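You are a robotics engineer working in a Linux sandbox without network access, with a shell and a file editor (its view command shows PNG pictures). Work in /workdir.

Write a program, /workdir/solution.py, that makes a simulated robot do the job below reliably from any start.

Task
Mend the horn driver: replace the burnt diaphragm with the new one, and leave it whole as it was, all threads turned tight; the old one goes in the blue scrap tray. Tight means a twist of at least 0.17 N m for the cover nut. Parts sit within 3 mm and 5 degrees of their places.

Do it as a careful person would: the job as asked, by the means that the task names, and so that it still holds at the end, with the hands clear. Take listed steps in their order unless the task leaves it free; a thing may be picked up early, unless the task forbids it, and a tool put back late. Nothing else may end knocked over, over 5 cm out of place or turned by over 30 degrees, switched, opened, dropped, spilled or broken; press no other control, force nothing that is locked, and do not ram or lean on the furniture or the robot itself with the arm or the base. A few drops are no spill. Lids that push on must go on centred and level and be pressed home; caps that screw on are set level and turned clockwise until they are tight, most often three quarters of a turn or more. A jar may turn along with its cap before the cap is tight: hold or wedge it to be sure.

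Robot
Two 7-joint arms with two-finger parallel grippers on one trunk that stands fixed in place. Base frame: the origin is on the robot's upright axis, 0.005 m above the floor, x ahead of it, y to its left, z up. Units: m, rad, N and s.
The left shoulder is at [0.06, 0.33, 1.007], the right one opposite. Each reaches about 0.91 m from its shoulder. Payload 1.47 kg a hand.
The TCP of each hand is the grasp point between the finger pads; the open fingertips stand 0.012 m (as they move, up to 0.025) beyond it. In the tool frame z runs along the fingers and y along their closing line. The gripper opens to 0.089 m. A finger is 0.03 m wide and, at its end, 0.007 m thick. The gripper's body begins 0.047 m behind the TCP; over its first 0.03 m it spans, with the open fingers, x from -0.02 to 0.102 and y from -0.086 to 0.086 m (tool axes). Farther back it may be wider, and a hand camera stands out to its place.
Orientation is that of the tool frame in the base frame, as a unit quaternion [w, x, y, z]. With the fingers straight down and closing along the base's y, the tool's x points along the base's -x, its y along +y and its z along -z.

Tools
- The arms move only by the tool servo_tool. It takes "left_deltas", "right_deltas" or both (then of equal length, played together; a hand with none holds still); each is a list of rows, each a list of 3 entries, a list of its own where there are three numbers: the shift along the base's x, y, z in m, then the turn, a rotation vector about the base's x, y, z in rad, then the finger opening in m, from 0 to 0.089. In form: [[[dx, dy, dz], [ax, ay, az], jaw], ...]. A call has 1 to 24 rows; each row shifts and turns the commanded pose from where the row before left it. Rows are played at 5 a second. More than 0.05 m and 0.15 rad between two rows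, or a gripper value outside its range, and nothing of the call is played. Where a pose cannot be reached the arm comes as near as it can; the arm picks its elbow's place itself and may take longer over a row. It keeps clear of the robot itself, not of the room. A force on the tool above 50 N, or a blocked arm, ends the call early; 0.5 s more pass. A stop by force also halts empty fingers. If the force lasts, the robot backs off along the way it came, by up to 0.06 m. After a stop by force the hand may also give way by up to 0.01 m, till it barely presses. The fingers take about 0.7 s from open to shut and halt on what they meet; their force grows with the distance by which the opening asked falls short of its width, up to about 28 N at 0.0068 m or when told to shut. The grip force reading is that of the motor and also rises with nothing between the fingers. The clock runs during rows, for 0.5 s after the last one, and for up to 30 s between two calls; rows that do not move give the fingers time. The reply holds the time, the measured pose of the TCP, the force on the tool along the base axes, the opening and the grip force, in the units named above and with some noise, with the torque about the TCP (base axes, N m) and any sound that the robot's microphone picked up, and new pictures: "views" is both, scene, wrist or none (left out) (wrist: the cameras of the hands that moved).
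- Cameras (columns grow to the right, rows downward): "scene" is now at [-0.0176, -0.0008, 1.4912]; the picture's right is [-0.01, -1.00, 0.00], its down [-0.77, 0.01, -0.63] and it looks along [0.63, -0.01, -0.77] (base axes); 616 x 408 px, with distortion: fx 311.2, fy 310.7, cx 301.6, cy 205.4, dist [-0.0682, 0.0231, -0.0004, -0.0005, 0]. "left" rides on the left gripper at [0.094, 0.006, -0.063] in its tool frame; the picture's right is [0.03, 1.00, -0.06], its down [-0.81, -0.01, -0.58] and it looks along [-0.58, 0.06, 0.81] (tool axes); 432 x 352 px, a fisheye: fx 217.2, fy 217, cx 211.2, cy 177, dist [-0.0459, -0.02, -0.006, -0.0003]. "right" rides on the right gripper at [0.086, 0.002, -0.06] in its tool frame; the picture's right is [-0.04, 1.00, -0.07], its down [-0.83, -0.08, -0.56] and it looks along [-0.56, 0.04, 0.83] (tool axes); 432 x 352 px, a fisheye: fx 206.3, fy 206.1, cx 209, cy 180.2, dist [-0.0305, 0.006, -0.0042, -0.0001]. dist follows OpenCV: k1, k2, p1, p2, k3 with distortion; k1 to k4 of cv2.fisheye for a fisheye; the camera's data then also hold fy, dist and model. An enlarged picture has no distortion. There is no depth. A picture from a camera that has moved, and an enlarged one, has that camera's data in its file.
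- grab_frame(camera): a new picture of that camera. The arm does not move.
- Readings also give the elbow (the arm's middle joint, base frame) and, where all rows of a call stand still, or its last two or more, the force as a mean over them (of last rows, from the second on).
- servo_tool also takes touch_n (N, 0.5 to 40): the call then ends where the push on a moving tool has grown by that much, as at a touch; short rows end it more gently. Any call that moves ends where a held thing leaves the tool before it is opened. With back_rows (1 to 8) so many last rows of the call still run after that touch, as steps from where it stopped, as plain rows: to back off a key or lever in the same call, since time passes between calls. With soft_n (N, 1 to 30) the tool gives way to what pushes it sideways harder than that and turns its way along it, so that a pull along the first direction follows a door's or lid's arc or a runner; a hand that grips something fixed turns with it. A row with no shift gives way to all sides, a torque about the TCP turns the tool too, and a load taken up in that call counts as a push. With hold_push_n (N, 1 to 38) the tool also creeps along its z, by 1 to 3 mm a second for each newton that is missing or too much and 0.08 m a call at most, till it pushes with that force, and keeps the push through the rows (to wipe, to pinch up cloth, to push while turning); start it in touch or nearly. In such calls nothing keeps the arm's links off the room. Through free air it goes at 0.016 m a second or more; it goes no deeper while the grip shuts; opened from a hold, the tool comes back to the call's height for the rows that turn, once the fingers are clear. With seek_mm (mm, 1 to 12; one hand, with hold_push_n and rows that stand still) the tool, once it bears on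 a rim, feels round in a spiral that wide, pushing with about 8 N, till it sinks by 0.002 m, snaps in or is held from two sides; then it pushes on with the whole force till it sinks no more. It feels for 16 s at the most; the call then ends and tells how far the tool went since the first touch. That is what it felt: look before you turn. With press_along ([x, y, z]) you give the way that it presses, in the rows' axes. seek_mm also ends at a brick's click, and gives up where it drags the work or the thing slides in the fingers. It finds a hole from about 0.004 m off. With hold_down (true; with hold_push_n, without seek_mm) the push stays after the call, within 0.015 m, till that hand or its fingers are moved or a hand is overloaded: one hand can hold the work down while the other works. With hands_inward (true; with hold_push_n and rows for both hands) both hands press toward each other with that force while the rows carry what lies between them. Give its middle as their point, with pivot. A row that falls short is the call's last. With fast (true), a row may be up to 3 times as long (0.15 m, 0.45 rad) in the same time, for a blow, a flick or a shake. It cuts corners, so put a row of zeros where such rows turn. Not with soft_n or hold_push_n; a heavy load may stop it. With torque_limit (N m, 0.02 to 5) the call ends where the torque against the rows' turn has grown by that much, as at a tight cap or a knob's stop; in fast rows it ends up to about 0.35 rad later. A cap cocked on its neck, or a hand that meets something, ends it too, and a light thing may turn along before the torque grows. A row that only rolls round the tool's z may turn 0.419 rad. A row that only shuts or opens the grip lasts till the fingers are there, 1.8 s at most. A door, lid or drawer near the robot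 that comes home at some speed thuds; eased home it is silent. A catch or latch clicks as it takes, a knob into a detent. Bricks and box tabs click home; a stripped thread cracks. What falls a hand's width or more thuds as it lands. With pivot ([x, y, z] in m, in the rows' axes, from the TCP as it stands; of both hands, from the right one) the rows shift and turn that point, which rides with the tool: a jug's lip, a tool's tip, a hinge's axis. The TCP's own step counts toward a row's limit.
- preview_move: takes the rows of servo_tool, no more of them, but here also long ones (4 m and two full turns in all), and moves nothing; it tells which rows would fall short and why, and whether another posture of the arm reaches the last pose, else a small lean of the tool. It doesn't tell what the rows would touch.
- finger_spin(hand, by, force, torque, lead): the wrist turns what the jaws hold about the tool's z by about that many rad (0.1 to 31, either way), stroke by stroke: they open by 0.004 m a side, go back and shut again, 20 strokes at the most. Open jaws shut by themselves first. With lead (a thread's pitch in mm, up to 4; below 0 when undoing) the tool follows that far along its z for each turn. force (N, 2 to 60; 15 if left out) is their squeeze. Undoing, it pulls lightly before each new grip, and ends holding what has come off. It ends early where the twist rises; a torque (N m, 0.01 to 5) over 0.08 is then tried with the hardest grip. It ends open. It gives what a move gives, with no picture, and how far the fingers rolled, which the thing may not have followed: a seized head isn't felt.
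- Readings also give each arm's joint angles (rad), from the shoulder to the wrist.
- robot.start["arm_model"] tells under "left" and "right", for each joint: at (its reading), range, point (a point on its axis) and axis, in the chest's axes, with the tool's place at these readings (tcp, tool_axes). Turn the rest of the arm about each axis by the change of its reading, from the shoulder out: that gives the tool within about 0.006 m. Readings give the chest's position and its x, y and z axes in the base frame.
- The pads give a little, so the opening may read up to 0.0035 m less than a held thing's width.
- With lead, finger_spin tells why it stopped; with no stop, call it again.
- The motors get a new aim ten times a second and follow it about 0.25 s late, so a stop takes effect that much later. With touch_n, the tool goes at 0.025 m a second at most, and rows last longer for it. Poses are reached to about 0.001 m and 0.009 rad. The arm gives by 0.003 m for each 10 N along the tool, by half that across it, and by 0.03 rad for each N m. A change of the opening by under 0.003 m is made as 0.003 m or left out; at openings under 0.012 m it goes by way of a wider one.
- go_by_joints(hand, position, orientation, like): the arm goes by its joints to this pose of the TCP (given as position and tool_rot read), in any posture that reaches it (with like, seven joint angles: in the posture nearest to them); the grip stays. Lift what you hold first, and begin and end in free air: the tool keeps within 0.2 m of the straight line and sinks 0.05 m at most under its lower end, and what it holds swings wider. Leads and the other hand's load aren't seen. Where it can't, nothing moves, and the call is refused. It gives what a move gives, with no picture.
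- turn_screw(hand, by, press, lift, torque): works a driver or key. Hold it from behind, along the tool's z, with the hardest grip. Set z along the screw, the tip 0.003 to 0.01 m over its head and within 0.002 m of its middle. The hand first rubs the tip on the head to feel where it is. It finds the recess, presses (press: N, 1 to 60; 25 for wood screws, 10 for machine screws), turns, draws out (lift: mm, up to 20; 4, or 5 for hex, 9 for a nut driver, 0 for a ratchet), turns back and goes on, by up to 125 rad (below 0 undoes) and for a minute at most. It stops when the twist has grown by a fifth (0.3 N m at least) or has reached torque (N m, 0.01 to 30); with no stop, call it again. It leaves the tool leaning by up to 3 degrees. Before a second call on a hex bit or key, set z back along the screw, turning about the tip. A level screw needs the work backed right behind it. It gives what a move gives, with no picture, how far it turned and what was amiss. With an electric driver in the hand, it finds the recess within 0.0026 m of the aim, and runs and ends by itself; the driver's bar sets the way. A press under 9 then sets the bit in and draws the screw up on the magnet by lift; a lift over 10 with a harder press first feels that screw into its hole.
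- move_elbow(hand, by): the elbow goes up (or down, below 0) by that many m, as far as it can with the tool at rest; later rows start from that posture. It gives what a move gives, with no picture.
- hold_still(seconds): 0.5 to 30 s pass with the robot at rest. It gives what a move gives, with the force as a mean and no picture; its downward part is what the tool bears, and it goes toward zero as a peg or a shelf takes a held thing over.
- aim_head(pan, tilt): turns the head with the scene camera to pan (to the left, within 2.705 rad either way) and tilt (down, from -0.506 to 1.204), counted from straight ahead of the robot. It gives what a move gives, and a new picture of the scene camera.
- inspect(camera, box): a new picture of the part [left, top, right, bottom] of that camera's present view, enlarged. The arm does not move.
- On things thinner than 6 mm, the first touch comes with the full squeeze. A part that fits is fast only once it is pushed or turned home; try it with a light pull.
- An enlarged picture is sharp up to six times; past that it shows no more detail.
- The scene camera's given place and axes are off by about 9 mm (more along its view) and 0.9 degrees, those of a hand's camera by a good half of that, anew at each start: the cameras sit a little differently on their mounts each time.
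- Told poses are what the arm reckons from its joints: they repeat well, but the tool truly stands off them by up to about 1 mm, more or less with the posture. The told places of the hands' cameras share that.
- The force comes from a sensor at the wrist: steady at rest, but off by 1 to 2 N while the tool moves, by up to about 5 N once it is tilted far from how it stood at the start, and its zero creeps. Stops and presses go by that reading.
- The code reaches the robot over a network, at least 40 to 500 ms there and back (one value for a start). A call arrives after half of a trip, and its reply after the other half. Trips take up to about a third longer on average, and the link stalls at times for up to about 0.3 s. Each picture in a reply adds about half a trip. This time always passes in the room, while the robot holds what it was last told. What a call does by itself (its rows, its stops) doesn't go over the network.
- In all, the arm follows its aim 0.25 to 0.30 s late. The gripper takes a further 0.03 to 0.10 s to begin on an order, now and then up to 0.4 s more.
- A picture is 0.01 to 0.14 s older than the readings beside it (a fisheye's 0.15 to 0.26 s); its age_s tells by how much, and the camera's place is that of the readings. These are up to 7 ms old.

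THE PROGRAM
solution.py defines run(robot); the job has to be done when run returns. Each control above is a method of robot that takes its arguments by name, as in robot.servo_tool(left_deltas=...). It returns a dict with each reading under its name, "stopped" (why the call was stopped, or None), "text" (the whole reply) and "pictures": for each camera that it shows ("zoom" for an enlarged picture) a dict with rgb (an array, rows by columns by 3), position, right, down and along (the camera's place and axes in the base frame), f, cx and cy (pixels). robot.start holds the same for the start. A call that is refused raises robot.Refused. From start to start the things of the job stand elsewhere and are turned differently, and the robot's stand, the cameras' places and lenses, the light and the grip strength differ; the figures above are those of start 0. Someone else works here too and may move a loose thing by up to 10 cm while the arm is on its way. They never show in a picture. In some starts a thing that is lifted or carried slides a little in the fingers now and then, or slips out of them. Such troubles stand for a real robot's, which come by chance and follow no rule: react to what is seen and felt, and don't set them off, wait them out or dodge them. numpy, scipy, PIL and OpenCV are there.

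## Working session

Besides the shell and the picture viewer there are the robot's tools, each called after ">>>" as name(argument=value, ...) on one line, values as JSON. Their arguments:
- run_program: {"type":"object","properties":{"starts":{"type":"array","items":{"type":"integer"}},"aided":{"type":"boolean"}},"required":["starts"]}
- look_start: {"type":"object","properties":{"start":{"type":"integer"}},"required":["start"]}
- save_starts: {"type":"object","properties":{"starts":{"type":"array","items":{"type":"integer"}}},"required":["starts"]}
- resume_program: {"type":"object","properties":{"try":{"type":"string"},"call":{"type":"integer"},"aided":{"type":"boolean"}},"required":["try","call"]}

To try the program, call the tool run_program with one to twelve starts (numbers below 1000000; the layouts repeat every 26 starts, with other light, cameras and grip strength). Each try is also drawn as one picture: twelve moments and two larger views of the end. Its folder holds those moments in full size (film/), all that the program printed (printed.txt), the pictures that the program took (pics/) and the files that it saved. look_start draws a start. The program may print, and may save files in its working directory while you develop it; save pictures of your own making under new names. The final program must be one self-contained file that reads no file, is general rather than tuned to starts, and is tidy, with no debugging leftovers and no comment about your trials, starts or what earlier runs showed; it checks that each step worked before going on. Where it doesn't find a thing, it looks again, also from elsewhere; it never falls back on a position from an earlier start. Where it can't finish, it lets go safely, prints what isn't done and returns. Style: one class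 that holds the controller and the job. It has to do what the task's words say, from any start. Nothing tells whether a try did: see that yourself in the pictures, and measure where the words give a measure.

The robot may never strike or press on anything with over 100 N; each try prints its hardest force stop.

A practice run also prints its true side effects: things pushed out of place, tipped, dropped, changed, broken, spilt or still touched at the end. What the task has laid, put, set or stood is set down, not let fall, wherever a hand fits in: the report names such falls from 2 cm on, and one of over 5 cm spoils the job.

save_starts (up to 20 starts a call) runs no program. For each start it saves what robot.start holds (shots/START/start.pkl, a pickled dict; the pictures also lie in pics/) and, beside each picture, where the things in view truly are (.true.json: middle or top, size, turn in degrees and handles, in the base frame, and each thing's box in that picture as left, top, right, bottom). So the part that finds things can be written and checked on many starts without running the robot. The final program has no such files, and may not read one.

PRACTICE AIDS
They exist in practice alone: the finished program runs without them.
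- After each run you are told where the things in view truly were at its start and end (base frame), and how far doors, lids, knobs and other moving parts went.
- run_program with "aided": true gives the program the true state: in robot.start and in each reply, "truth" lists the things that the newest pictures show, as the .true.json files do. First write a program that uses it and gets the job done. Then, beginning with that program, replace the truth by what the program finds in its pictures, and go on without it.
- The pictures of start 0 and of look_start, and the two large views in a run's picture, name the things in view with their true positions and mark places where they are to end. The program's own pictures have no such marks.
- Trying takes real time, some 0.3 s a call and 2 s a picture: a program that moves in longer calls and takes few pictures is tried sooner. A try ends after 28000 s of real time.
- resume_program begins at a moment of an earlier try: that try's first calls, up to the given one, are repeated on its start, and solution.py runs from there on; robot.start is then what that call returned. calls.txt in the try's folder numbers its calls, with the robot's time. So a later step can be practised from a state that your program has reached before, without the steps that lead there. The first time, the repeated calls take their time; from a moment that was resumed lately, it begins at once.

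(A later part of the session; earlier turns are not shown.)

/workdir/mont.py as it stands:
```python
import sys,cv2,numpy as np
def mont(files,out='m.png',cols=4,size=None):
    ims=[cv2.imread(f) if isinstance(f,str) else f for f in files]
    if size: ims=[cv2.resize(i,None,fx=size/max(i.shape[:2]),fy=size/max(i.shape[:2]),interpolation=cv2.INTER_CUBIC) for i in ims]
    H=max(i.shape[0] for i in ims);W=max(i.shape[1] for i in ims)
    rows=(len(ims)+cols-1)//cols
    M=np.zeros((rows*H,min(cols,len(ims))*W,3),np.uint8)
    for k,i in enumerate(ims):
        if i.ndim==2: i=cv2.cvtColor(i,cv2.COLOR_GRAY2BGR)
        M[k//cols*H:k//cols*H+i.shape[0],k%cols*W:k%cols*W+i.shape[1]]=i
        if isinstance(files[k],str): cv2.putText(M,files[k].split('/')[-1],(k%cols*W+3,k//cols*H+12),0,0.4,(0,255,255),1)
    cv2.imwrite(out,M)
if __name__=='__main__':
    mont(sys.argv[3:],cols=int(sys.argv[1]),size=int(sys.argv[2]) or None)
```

```bash
cd /workdir && wc -l core.py dev.py && sed -n 1,420p core.py
```

```text
 1133 core.py
   61 dev.py
 1194 total
"""Mends a horn driver: opens it, scraps the burnt diaphragm, fits the new one and closes it.

Every part is described by a few upright tubes. Their outlines are fitted to the edges in the
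pictures, which gives a pose: [x, y, z of the foot, yaw, tilt about x, tilt about y].
A step that finds something amiss raises RuntimeError and is tried again from a safe state.
"""
from functools import partial
from types import SimpleNamespace

import cv2
import numpy as np
from scipy import ndimage
from scipy.optimize import least_squares
from scipy.spatial.transform import Rotation

UP = np.array([0.0, 0.0, 1.0])

# Shapes at nominal size, as tubes: x, y, bottom, top, outer radius, inner radius.
STUDS = [(0.0517 * np.cos(a), 0.0517 * np.sin(a)) for a in np.radians([0, 120, 240])]
PLATE_TOP, RING_SEAT, POST_TOP, NUT_SEAT, STUD_TOP = 0.044, 0.053, 0.0598, 0.0658, 0.077
MAGNET = ([(0, 0, 0.035, PLATE_TOP, 0.063, 0)]
          + [(x, y, PLATE_TOP, POST_TOP, 0.007, 0) for x, y in STUDS]
          + [(x, y, POST_TOP, STUD_TOP - 0.0008, 0.0029, 0) for x, y in STUDS])
COVER = ([(0, 0, 0, 0.006, 0.063, 0), (0, 0, 0.006, 0.025, 0.0165, 0), (0, 0, 0.025, 0.025, 0, 0.0103)]
         + [(x, y, 0.006, 0.006, 0, 0.0036) for x, y in STUDS])
NUT = [(0, 0, 0.005, 0.016, 0.0102, 0), (0, 0, 0.016, 0.016, 0, 0.0031)]
RING = [(0, 0, 0, 0.0065, 0.026, 0.0185)]
DIAPHRAGM = [(0, 0, 0, 0.009, 0.026, 0), (0, 0, 0.009, 0.011, 0.0178, 0)]
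TRAY_FLOOR, TRAY_RIM, TRAY_WALL = 0.004, 0.022, 0.004

# Colours, from the logarithms of red / green, blue / green and brightness against the bench.
COLOURS = {
    'brass': lambda red, blue, light: (blue < -0.17) & (red > -0.12) & (red < 0.33),
    'orange': lambda red, blue, light: (red > 0.3) & (blue < -0.15),
    'blue': lambda red, blue, light: blue - red > 0.17,
    'deep blue': lambda red, blue, light: (blue - red > 0.5) & (blue > 0.28),
    'cream': lambda red, blue, light: (np.hypot(red, blue) < 0.22) & (light > -0.9),
    'dark': lambda red, blue, light: (light < -0.5) & (blue - red < 0.12) & (red < 0.35),
}

USUAL_BENCH = 0.76      # only aims the first looks; the height is then measured
TRAVEL = 0.14           # height of the TCP over the bench between places
REST = np.array([0.36, 0.57, 1.08])
REST_JOINTS = [-0.64, -0.32, 0.0, 2.04, 0.0, 1.42, 0.9]
ROLL = 2.5              # the hand's turn to either side of pointing its camera away from the shoulder
WRIST_BACK, WRIST_ASIDE, ARM_LENGTH = 0.247, 0.076, 0.636
FINGERTIP = ([0, 0.021, 0.033, 0.052, 0.07, 0.089], [0.0244, 0.0253, 0.0246, 0.0225, 0.0188, 0.0123])
LEAD = 0.001 / (2 * np.pi)
TIGHT, TIGHT_AIM = 0.20, 0.26


class HornMender:
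    """The controller of both arms, its eyes, and the job."""

    def __init__(self, robot):
        self.robot = robot
        self.state = dict(robot.start)
        self.hands = [self.new_hand('left', 1), self.new_hand('right', -1)]
        self.main = self.hands[0]
        self.head = SimpleNamespace(name='scene', pan=None, lens=None, fix=np.zeros(6), white=None)
        self.bench, self.scale = USUAL_BENCH, 1.0
        self.map = self.tray = self.home = None
        self.driver = self.new_part('driver', MAGNET)
        self.cover = self.new_part('cover', COVER, 'blue', 0.028, 0.033, 0.0095, (0, 0, POST_TOP))
        self.ring = self.new_part('spacer ring', RING, 'cream', 0.022, 0.052, 0.0018, (0, 0, RING_SEAT))
        self.old = self.new_part('burnt diaphragm', DIAPHRAGM, 'dark', 0.022, 0.052, 0.0018, (0, 0, PLATE_TOP))
        self.new = self.new_part('new diaphragm', DIAPHRAGM, 'orange', 0.022, 0.052, 0.0018, (0, 0, PLATE_TOP))
        self.nuts = [self.new_part(f'nut {i + 1}', NUT, 'brass', 0.007, 0.021, 0.003, (x, y, NUT_SEAT))
                     for i, (x, y) in enumerate(STUDS)]
        self.parts = [*self.nuts, self.cover, self.ring, self.old, self.new]
        for part in self.parts:
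            part.mounted = part is not self.new

    def new_hand(self, name, side):
        hand = SimpleNamespace(name=name, side=side, shoulder=np.array([0.06, 0.33 * side, 1.007]),
                               jaw=0.089, holding=None, resting=True, calibrated=False,
                               lens=self.state['pictures'][name], fix=np.zeros(6), white=None)
        self.follow_readings(hand)
        hand.lens_pose = hand.position, hand.rotation
        return hand

    @staticmethod
    def new_part(name, tubes, colour=None, face=0.0, width=0.0, grip=0.0, seat=(0, 0, 0)):
        """face: a radius that shows the colour; grip: the fingertips' height over the foot."""
        return SimpleNamespace(name=name, tubes=np.array(tubes), colour=colour, face=face, width=width,
                               grip=grip, seat=np.array(seat), threaded=tubes is NUT,
                               pose=None, mounted=False, proud=0.0, lost=False, grip_yaw=0.0)

    # ------------------------------------------------------------------ geometry

    @staticmethod
    def wrap(angle, period=2 * np.pi):
        return (angle + period / 2) % period - period / 2

    @staticmethod
    def attitude(yaw, lean=0.0):
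        """Fingers down with the camera toward yaw; a lean swings the fingers toward the camera's side."""
        return Rotation.from_euler('ZYX', [yaw, -lean, np.pi])

    @staticmethod
    def frame(pose):
        return Rotation.from_rotvec([pose[4], pose[5], 0]) * Rotation.from_rotvec(pose[3] * UP)

    @staticmethod
    def along(yaw):
        return np.array([np.cos(yaw), np.sin(yaw), 0.0])

    @staticmethod
    def circle(radius, count):
        angles = np.linspace(0, 2 * np.pi, count, endpoint=False)
        return radius * np.c_[np.cos(angles), np.sin(angles), np.zeros(count)]

    @staticmethod
    def around(pose, reach, step, rises=(0,), turns=(0,)):
        """A grid of poses about the given one."""
        line = np.arange(-reach, reach + step / 2, step)
        return pose + np.stack(np.meshgrid(line, line, rises, turns, 0, 0), -1).reshape(-1, 6)

    @staticmethod
    def bearing(hand, point):
        return np.arctan2(point[1] - hand.shoulder[1], point[0] - hand.shoulder[0])

    def height(self, part):
        return part.tubes[:, 3].max() * self.scale

    def radius(self, part):
        return part.tubes[0, 4] * self.scale

    def seat_pose(self, part):
        return self.driver.pose + np.r_[self.frame(self.driver.pose).apply(part.seat * self.scale), 0, 0, 0]

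    def set_driver(self, pose):
        self.driver.pose = pose
        for part in self.parts:
            if part.mounted:
                part.pose = self.seat_pose(part)
                part.pose[2] += part.proud

    def assembly(self):
        """The tubes of the driver with all that is mounted on it."""
        return np.vstack([self.driver.tubes] + [part.tubes + np.r_[part.seat, part.seat[2], 0, 0]
                                                for part in self.parts if part.mounted])

    def standing(self, but=None):
        """The things whose places are known and that are in no hand."""
        skip = [but] + [hand.holding for hand in self.hands]
        return [thing for thing in [self.driver] + self.parts
                if thing.pose is not None and not thing.lost and all(thing is not other for other in skip)]

    def outside_tray(self, points):
        """How far points lie outside the tray's outline (below zero: inside)."""
        local = (points[..., :3] - self.tray.pose[:3]) @ self.frame(self.tray.pose).as_matrix()
        return (np.abs(local[..., :2]) - self.tray.size / 2).max(-1)

    # ------------------------------------------------------------------ moving

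    def call(self, tool, **arguments):
        reply = getattr(self.robot, tool)(**arguments)
        self.state.update(reply)
        return reply

    def read(self, hand, name):
        return np.array(self.state[f'{hand.name}_{name}'], float)

    def measured(self, hand):
        return self.read(hand, 'position'), Rotation.from_quat(np.roll(self.read(hand, 'tool_rot'), -1))

    def heading(self, hand):
        """The yaw and lean of the commanded pose."""
        x, bearing = hand.rotation.apply([1, 0, 0]), self.bearing(hand, hand.position)
        return bearing + self.wrap(np.arctan2(x[1], x[0]) - bearing), np.arcsin(x[2])

    def follow_readings(self, hand):
        hand.position, hand.rotation = self.measured(hand)
        hand.yaw, hand.lean = self.heading(hand)

    def play(self, hand, path, **options):
        """Runs through waypoints [x, y, z, yaw, lean, jaw]; returns why it stopped early, or None."""
        for first in range(0, len(path), 24):
            origin, rows = hand.position, []
            for *position, hand.yaw, hand.lean, hand.jaw in path[first:first + 24]:
                shift = np.round(position - hand.position, 4)
                turn = np.round((self.attitude(hand.yaw, hand.lean) * hand.rotation.inv()).as_rotvec(), 3)
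                hand.position, hand.rotation = hand.position + shift, Rotation.from_rotvec(turn) * hand.rotation
                rows.append([shift.tolist(), turn.tolist(), float(hand.jaw)])
            stopped = self.call('servo_tool', **{f'{hand.name}_deltas': rows}, **options)['stopped']
            way = hand.position - origin
            if stopped and "row's line" in stopped and way.any():
                hand.position = origin + way * (way @ (self.read(hand, 'position') - origin)) / (way @ way)
            elif stopped:
                self.follow_readings(hand)
            if stopped:
                return stopped
        return None

    def line(self, hand, position=None, yaw=None, lean=None, jaw=None, step=0.04, turn=0.13, pause=0):
        """Waypoints along a straight line; what is left out stays as it is."""
        start = np.r_[hand.position, self.heading(hand), hand.jaw if jaw is None else jaw]
        goal = np.r_[hand.position if position is None else position, hand.yaw if yaw is None else yaw,
                     hand.lean if lean is None else lean, start[5]]
        way = goal - start
        count = int(np.ceil(max(np.linalg.norm(way[:3]) / step, np.linalg.norm(way[3:5]) / turn, 1)))
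        return [start + way * k / count for k in range(1, count + 1)] + [goal] * pause

    def move(self, hand, position=None, guard=None, **how):
        """A move through free air; with a guard it stops at a push of that many newtons."""
        stopped = self.play(hand, self.line(hand, position, **how), **({'touch_n': guard} if guard else {}))
        self.check_hold(hand)
        if stopped:
            raise RuntimeError(stopped)

    def settle(self, hand, position):
        """A short move that is corrected till the readings agree with it."""
        for _ in range(4):
            self.move(hand, position, pause=2)
            error = self.read(hand, 'position') - position
            if np.linalg.norm(error[:2]) < 0.00035 and abs(error[2]) < 0.0006:
                return
            hand.position = hand.position + np.clip(0.7 * error, -0.003, 0.003)

    def touch_down(self, hand, level, force=3.0):
        """Feels down to a little under a TCP level; returns how far over it the hand met something."""
        goal = np.r_[hand.position[:2], level - 0.005]
        step = max(0.001, (hand.position[2] - goal[2]) / 21)
        stopped = self.play(hand, self.line(hand, goal, step=step, pause=2), touch_n=force)
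        self.check_hold(hand)
        if not stopped:
            raise RuntimeError('nothing was felt under the hand')
        return self.read(hand, 'position')[2] - level

    def overreach(self, hand, points, yaw=0.0, lean=0.0):
        """By how much the arm is too short for these places of the TCP."""
        axis = self.attitude(yaw, lean).apply(UP)
        wrist = points - WRIST_BACK * axis - hand.shoulder
        across = np.linalg.norm(np.cross(wrist, axis), axis=-1) - WRIST_ASIDE
        return np.hypot(across, wrist @ axis) - ARM_LENGTH

    def within_reach(self, hand, point, yaw, lean):
        """The nearest reachable place on the way from a point toward the shoulder."""
        places = point - np.arange(0, 0.4, 0.002)[:, None] * self.along(self.bearing(hand, point))
        return places[np.argmax(self.overreach(hand, places, yaw, lean) < 0.003)]

    def rise(self, hand):
        if hand.position[2] < self.bench + TRAVEL - 0.005:
            self.move(hand, self.within_reach(hand, np.r_[hand.position[:2], self.bench + TRAVEL], hand.yaw, hand.lean))

    def travel(self, hand, point, yaw, lean=0.0, jaw=None, height=TRAVEL):
        """Goes over everything on the bench to above a point, with the other hand out of the way."""
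        for other in self.hands:
            if other is not hand:
                self.rest(other)
        if hand.resting:
            bearing = self.bearing(hand, point)
            self.swing(hand, self.ready_point(hand, point), yaw,
                       [-hand.side * bearing, 0.25, 0.0, 1.6, 0.0, 1.3, hand.side * (yaw - bearing)])
            hand.resting = False
        self.rise(hand)
        goal = self.within_reach(hand, np.r_[point[:2], self.bench + height], yaw, lean)
        self.move(hand, goal, yaw=yaw, lean=lean, jaw=jaw, pause=2)

    def ready_point(self, hand, point):
        """A place in free air on the way to a point."""
        return hand.shoulder + 0.54 * self.along(self.bearing(hand, point))

    def swing(self, hand, position, yaw, joints):
        """Goes by the joints, into a posture that leaves the wrist room to roll both ways."""
        self.call('go_by_joints', hand=hand.name, position=position.tolist(), like=[float(q) for q in joints],
                  orientation=np.roll(self.attitude(yaw).as_quat(), 1).tolist())
        self.follow_readings(hand)
        hand.lean = 0.0

    def rest(self, hand):
        if not hand.resting:
            self.rise(hand)
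            self.move(hand, self.ready_point(hand, hand.position), lean=0.0)
            self.fold(hand)

    def fold(self, hand):
        self.swing(hand, REST * [1, hand.side, 1], hand.side * np.pi / 2, REST_JOINTS)
        hand.resting = True

    # ------------------------------------------------------------------ pictures

    @staticmethod
    def axes(picture):
        return np.array([picture['right'], picture['down'], picture['along']])

    def corrected(self, picture, fix):
        """The picture with its camera shifted and turned by a fix, given in the camera's axes."""
        right, down, along = Rotation.from_rotvec(fix[3:]).as_matrix() @ self.axes(picture)
        return {**picture, 'position': picture['position'] + fix[:3] @ self.axes(picture),
                'right': right, 'down': down, 'along': along}

    def project(self, picture, points):
        local = (points - picture['position']) @ self.axes(picture).T
        off, k = np.hypot(local[..., 0], local[..., 1]) + 1e-12, picture.get('dist')
        if k is not None and picture.get('model') == 'fisheye':
            angle = np.arctan2(off, local[..., 2])
            bent = angle * np.polyval([*k[::-1], 1], angle ** 2)
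        else:
            slope = off / np.maximum(local[..., 2], 1e-3)
            bent = slope if k is None else slope * np.polyval([k[1], k[0], 1], slope ** 2)
        focal = [picture['f'], picture.get('fy', picture['f'])]
        return local[..., :2] * (bent / off)[..., None] * focal + [picture['cx'], picture['cy']]

    @staticmethod
    def sample(image, pixels):
        """The channels of an image at (column, row) places, channel first; zero outside it."""
        places = [pixels[..., 1], pixels[..., 0]]
        return np.array([ndimage.map_coordinates(channel, places, order=1, output=np.float32)
                         for channel in np.atleast_3d(image).transpose(2, 0, 1)])

    @staticmethod
    def tints(rgb):
        red, green, blue = cv2.split(np.log(cv2.GaussianBlur(rgb.astype(np.float32), (0, 0), 1.0) + 8))
        return np.dstack([red - green, blue - green, green])

    def develop(self, camera, picture):
        return {**self.corrected(picture, camera.fix), 'raw': picture,
                'tints': self.tints(picture['rgb']) - camera.white}

    def snap(self, camera):
        """A whole picture; a camera's first one, of the bench, sets its white."""
        picture = self.call('grab_frame', camera=camera.name)['pictures'][camera.name]
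        if camera.white is None:
            tints = self.tints(picture['rgb']).reshape(-1, 3)
            tints = tints[(np.abs(tints[:, :2]) < 0.3).all(1)]
            camera.white = np.median(tints[tints[:, 2] > np.percentile(tints[:, 2], 88)], 0)
        return self.develop(camera, picture)

    def enlarge(self, camera, box):
        reply = self.call('inspect', camera=camera.name, box=[int(edge) for edge in box])
        return self.develop(camera, reply['pictures']['zoom'])

    def zoom(self, camera, point, radius):
        """An enlarged picture of what lies within a radius of a point."""
        lens = camera.lens
        if camera is not self.head:
            position, rotation = self.measured(camera)
            turn = rotation * camera.lens_pose[1].inv()
            lens = {**lens, 'position': position + turn.apply(lens['position'] - camera.lens_pose[0]),
                    **{axis: turn.apply(lens[axis]) for axis in ('right', 'down', 'along')}}
        lens = self.corrected(lens, camera.fix)
        rims = np.vstack([point + self.circle(radius, 24) + rise * UP for rise in (-0.004, 0.018)])
        local = (rims - lens['position']) @ self.axes(lens).T
        slopes = np.clip(local[:, :2] / np.maximum(local[:, 2:], 0.01), -0.85, 0.85)
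        corners = np.array([[x, y, 1] for y in (slopes[:, 1].min(), slopes[:, 1].max())
                            for x in (slopes[:, 0].min(), slopes[:, 0].max())])
        u, v = self.project(lens, lens['position'] + corners @ self.axes(lens)).T
        size = np.array(lens['rgb'].shape[1::-1])
        low = np.clip([max(u[0], u[2]), max(v[0], v[1])], 0, size - 24)
        high = np.clip([min(u[1], u[3]), min(v[2], v[3])], low + 24, size)
        return self.enlarge(camera, [*low, *high])

    # ------------------------------------------------------------------ fitting shapes

    def outline(self, tubes, pose, picture):
        """Points and tangents, in the shape's own axes, of the edges that the camera can see."""
        tubes = tubes * self.scale
        eye = self.frame(pose).inv().apply(picture['position'] - pose[:3])
        points, tangents = [], []
        for x, y, bottom, top, outer, inner in tubes:
            for radius in filter(None, (outer, inner)):
                rim = self.circle(radius, int(np.clip(4000 * radius, 20, 72)))
                for z in {bottom, top}:
                    points.append(rim + [x, y, z])
                    tangents.append(np.cross(UP, rim) / radius)
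            away, heights = np.hypot(eye[0] - x, eye[1] - y), np.arange(bottom + 0.001, top - 0.001, 0.0015)
            if away > 2 * outer:
                for angle in np.arctan2(eye[1] - y, eye[0] - x) + np.arccos(outer / away) * np.array([-1, 1]):
                    points.append([x, y, 0] + outer * self.along(angle) + heights[:, None] * UP)
                    tangents.append(np.tile(UP, (len(heights), 1)))
        points, tangents = np.vstack(points), np.vstack(tangents)
        rays, seen = eye - points, np.ones(len(points), bool)
        for x, y, bottom, top, outer, inner in tubes:
            share = (np.linspace(bottom, top, 10)[:, None] - points[:, 2]) / rays[:, 2]
            off = np.hypot(points[:, 0] + share * rays[:, 0] - x, points[:, 1] + share * rays[:, 1] - y)
            seen &= ~((share > 1e-6) & (off < outer - 1e-5) & (off > inner + 1e-5)).any(0)
        return points[seen], tangents[seen]

    def trace(self, picture, points, tangents):
        """Where edge points fall in a picture, and the edge's normals there."""
        pixels = self.project(picture, points)
        ahead = self.project(picture, points + 1e-4 * tangents) - pixels
        return pixels, ahead[..., ::-1] * [1, -1] / (np.linalg.norm(ahead, axis=-1, keepdims=True) + 1e-12)

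    @staticmethod
    def gradients(picture, blur):
        image = cv2.GaussianBlur(np.sqrt(picture['rgb'].astype(np.float32) + 8), (0, 0), blur)
        return cv2.Sobel(image, -1, 1, 0) * blur / 8, cv2.Sobel(image, -1, 0, 1) * blur / 8

    def match(self, picture, tubes, poses, slack):
        """For each pose, how well (up to 1) the picture has edges along the outline, give or take a slack."""
        distance = np.linalg.norm(poses[:, :3].mean(0) - picture['position'])
        gx, gy = self.gradients(picture, max(0.8, slack * picture['f'] / distance))
        field = np.dstack([(gx * gx - gy * gy).sum(2), (2 * gx * gy).sum(2)])
        field /= (gx * gx + gy * gy).sum(2, keepdims=True) + 0.008
        scores = np.zeros(len(poses))
        for yaw in np.unique(poses[:, 3]):
            group = np.flatnonzero(poses[:, 3] == yaw)
            for batch in np.array_split(group, len(group) // 1500 + 1):
                middle = poses[batch].mean(0)
                points, tangents = map(self.frame(middle).apply, self.outline(tubes, middle, picture))
                pixels, normals = self.trace(picture, points + poses[batch, None, :3], tangents)
                (straight, skew), nx, ny = self.sample(field, pixels), normals[..., 0], normals[..., 1]
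                scores[batch] = (straight * (nx * nx - ny * ny) + 2 * skew * nx * ny).mean(1)
        return scores

    def nearest_edges(self, picture, tubes, pose, span):
        """Finds the edges beside an outline; returns a function that tells how far a pose misses them."""
        points, tangents = self.outline(tubes, pose, picture)
        pixels, normals = self.trace(picture, self.frame(pose).apply(points) + pose[:3], self.frame(pose).apply(tangents))
        width = max(2.5, span * picture['f'] / np.linalg.norm(pose[:3] - picture['position']))
        steps = np.linspace(-width, width, 41)
        places = pixels[:, None] + steps[:, None] * normals[:, None]
        gx, gy = (self.sample(gradient, places) for gradient in self.gradients(picture, 1.0))
        strength = np.linalg.norm(gx * normals[:, :1] + gy * normals[:, 1:], axis=0)
        peaks = strength[:, 1:-1] * (strength[:, 1:-1] >= np.maximum(strength[:, :-2], strength[:, 2:]))
        peaks = peaks * np.exp(-(steps[1:-1] / width) ** 2)
        offsets, weights = steps[1 + peaks.argmax(1)], peaks.max(1) / (peaks.max(1) + 0.1)
```

```bash
cd /workdir && cat dev.py ed.py lg.sh off.py; ls; ls runs
```

```text
import sys, pickle, traceback, time
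np.set_printoptions(precision=4, suppress=True, linewidth=200)
STOP_AFTER = None
class Dev(HornMender):
    def __init__(s, robot):
        s.ncall = 0; s.nfit = 0; s.depth = 0; s.truth = robot.start.get('truth') or []
        super().__init__(robot)
    def log(s, *a): print('%4d %6.1f' % (s.ncall, s.state.get('clock', 0)), ' ' * s.depth, *a)
    def call(s, tool, **k):
        o = super().call(tool, **k); s.ncall += 1
        if o.get('truth'): s.truth = o['truth']
        if tool == 'servo_tool':
            h = 'left' if 'left_deltas' in k else 'right'
            s.log('.', h[0], len(k[h + '_deltas']), {a: b for a, b in k.items() if 'deltas' not in a}, o[h + '_position'], 'F', o[h + '_contact_force'], 'M', o[h + '_moment'], 'w', o[h + '_width'], o[h + '_gripper_force'], 'q', o[h + '_joint angles'], (o['stopped'] or '')[:70])
            extra = [l for l in o['text'].split('\n') if l and not l.startswith(('left', 'right', 'chest', 'head', 'clock', 'stopped'))]
            if extra: s.log('NOTE', extra)
        return o
    def fit(s, pictures, tubes, poses, free=(0, 1), slack=0.0007):
        pose, score = super().fit(pictures, tubes, poses, free, slack); s.nfit += 1
        who = [f.name for f in traceback.extract_stack()[:-1] if f.name not in ('spot', 'wrapped', '<lambda>')][-1]
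        part = next((p.name for p in s.parts if p.tubes is tubes), 'magnet')
        key = {'nut': 'cover nut', 'cov': 'throat cover', 'spa': 'ring', 'bur': 'burnt', 'new': 'new dia', 'mag': 'magnet'}[part[:3]]
        T = [t for t in s.truth if key in t['name'] and 'centre' in t]; err = ''
        if T:
            t = min(T, key=lambda t: np.linalg.norm(pose[:2] - t['centre'][:2]))
            err = 'err %s tilt %s' % (((pose[:3] - np.r_[t['centre'][:2], t['foot_top_z'][0]]) * 1000).round(1), t['tilt'])
        s.log('fit#%d' % s.nfit, who, part, free, pose, 'score %.2f' % score, err)
        pics = [{k: v for k, v in p.items() if k not in ('raw', 'tints')} for p in pictures]
        for p in pics: p['rgb'] = cv2.imencode('.png', p['rgb'])[1]
        white = (s.tints(pictures[-1]['rgb']) - pictures[-1]['tints'])[0, 0]
        pickle.dump(dict(pics=pics, tubes=tubes, pose=pose, guess=poses.mean(0), scale=s.scale, score=score, who=who, part=part, free=free, truth=s.truth, white=white, call=s.ncall), open('f%03d.pkl' % s.nfit, 'wb'))
        return pose, score
    def attempt(s, name, step, tries=6):
        s.log('=====', name)
        st = {k: v for k, v in s.__dict__.items() if k != 'robot'}
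        pickle.dump(st, open('s%04d.pkl' % s.ncall, 'wb'))
        if STOP_AFTER and name.startswith(STOP_AFTER): return False
        return super().attempt(name, step, tries)
def _wrap(name):
    f = getattr(Dev, name)
    def wrapped(s, *a, **k):
        show = lambda v: getattr(v, 'name', None) or (np.round(v, 4) if isinstance(v, (float, np.ndarray)) else '' if isinstance(v, (dict, list)) else v)
        s.log('>', name, *map(show, a)); s.depth += 1
        try: r = f(s, *a, **k)
        except Exception as e:
            if not getattr(e, 'told', 0): s.log('SETBACK', name, repr(e)); e.told = 1
            raise
        finally: s.depth -= 1
        if r is not None and not isinstance(r, dict): s.log('<', name, str(r).replace('\n', ' ').replace('np.float64', ''))
        return r
    setattr(Dev, name, wrapped)
for _n in 'touch_down stance free_place spot_tray calibrate check_driver examine search sight_held pick put_down lower_onto_seat slide_driver stroke_yaws tighten make_safe'.split(): _wrap(_n)
def run(robot):
    out = sys.stdout; sys.stdout = open('log.txt', 'w', buffering=1)
    try: Dev(robot).run()
    except Exception: traceback.print_exc(file=sys.stdout)
    sys.stdout = out
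    L = open('log.txt').read().split('\n')
    print('\n'.join([l[:150] for l in L if 'SETBACK' in l][:6] + [l[:200] for l in L[-2:]]))
def edit(*pairs, file='core.py'):
    s=open(file).read()
    for a,b in zip(pairs[::2],pairs[1::2]):
        assert s.count(a)==1,(s.count(a),a)
        s=s.replace(a,b)
    open(file,'w').write(s)
def method(name, text, file='core.py'):
    import re
    s=open(file).read()
    m=re.search(r'(    @staticmethod\n)?    def %s\(.*?\n(?=\n    (def |@|# --)|\n\ndef )'%name,s,re.S); assert m,name
    s=s[:m.start()]+text.lstrip('\n')+s[m.end()+(0 if text else 1):]
    open(file,'w').write(s)
#!/bin/bash
# lg.sh run_start from to [width]
awk -v a=$2 -v b=$3 '$1>=a && $1<=b' runs/${1/_/_start}/log.txt | sed 's/ q \[[^]]*\]//; s/  */ /g; s/, /,/g; s/stopped in row//; s/(\(left\|right\) hand)//' | grep -v '> stance' | cut -c1-${4:-150}
import pickle,glob,sys,numpy as np,cv2
import core
from mont import mont
np.set_printoptions(precision=4,suppress=True,linewidth=200)
def mender(scale=1.0):
    m=object.__new__(core.HornMender); m.scale=scale; return m
def load(f):
    d=pickle.load(open(f,'rb'))
    for p in d['pics']:
        p['rgb']=cv2.imdecode(p['rgb'],1); p['tints']=core.HornMender.tints(p['rgb'])-d['white']
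    return d
def state(f):
    m=object.__new__(core.HornMender); m.__dict__.update(pickle.load(open(f,'rb'))); return m
def overlay(d,name='',pose=None,tubes=None,k=-1):
    m=mender(d['scale']); p=d['pics'][k]; pose=d['pose'] if pose is None else pose
    P,T=m.outline(d['tubes'] if tubes is None else tubes,pose,p); im=p['rgb'][...,::-1].copy()
    for u in m.project(p,m.frame(pose).apply(P)+pose[:3]): cv2.circle(im,tuple(int(a) for a in u.round()),1,(0,0,255),-1)
    cv2.putText(im,'%s %s %.2f'%(name,d['who'],d['score']),(3,16),0,0.6,(0,255,255),2); return im
if __name__=='__main__':
    ims=[]
    for a in sys.argv[3:]:
        run,ns=a.split(':')
        for n in ns.split(','):
            d=load('runs/%s/f%03d.pkl'%(run.replace('_','_start'),int(n)))
            ims+=[overlay(d,run+':'+n,k=k) for k in range(len(d['pics']))]
    mont(ims,cols=int(sys.argv[1]),size=int(sys.argv[2]) or None)
armdata.py
base.py
cal.py
col.py
core.py
dev.py
dims.py
ed.py
kin.py
lg.sh
m.png
mont.py
off.py
pics
pk.py
runs
sc.py
shots
show.sh
solution.py
start0
t.py
tab.py
vis.py
002_start1
003_start0
004_start0
005_start0
006_start0
007_start0
008_start0
009_start0
010_start1
010_start10
010_start11
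010_start12
010_start2
010_start3
010_start4
010_start5
010_start6
010_start7
010_start8
010_start9
011_start1
011_start10
011_start11
011_start28
011_start38
011_start4
011_start5
011_start7
012_start10
012_start3
013_start0
013_start1
013_start10
013_start11
013_start3
013_start4
```

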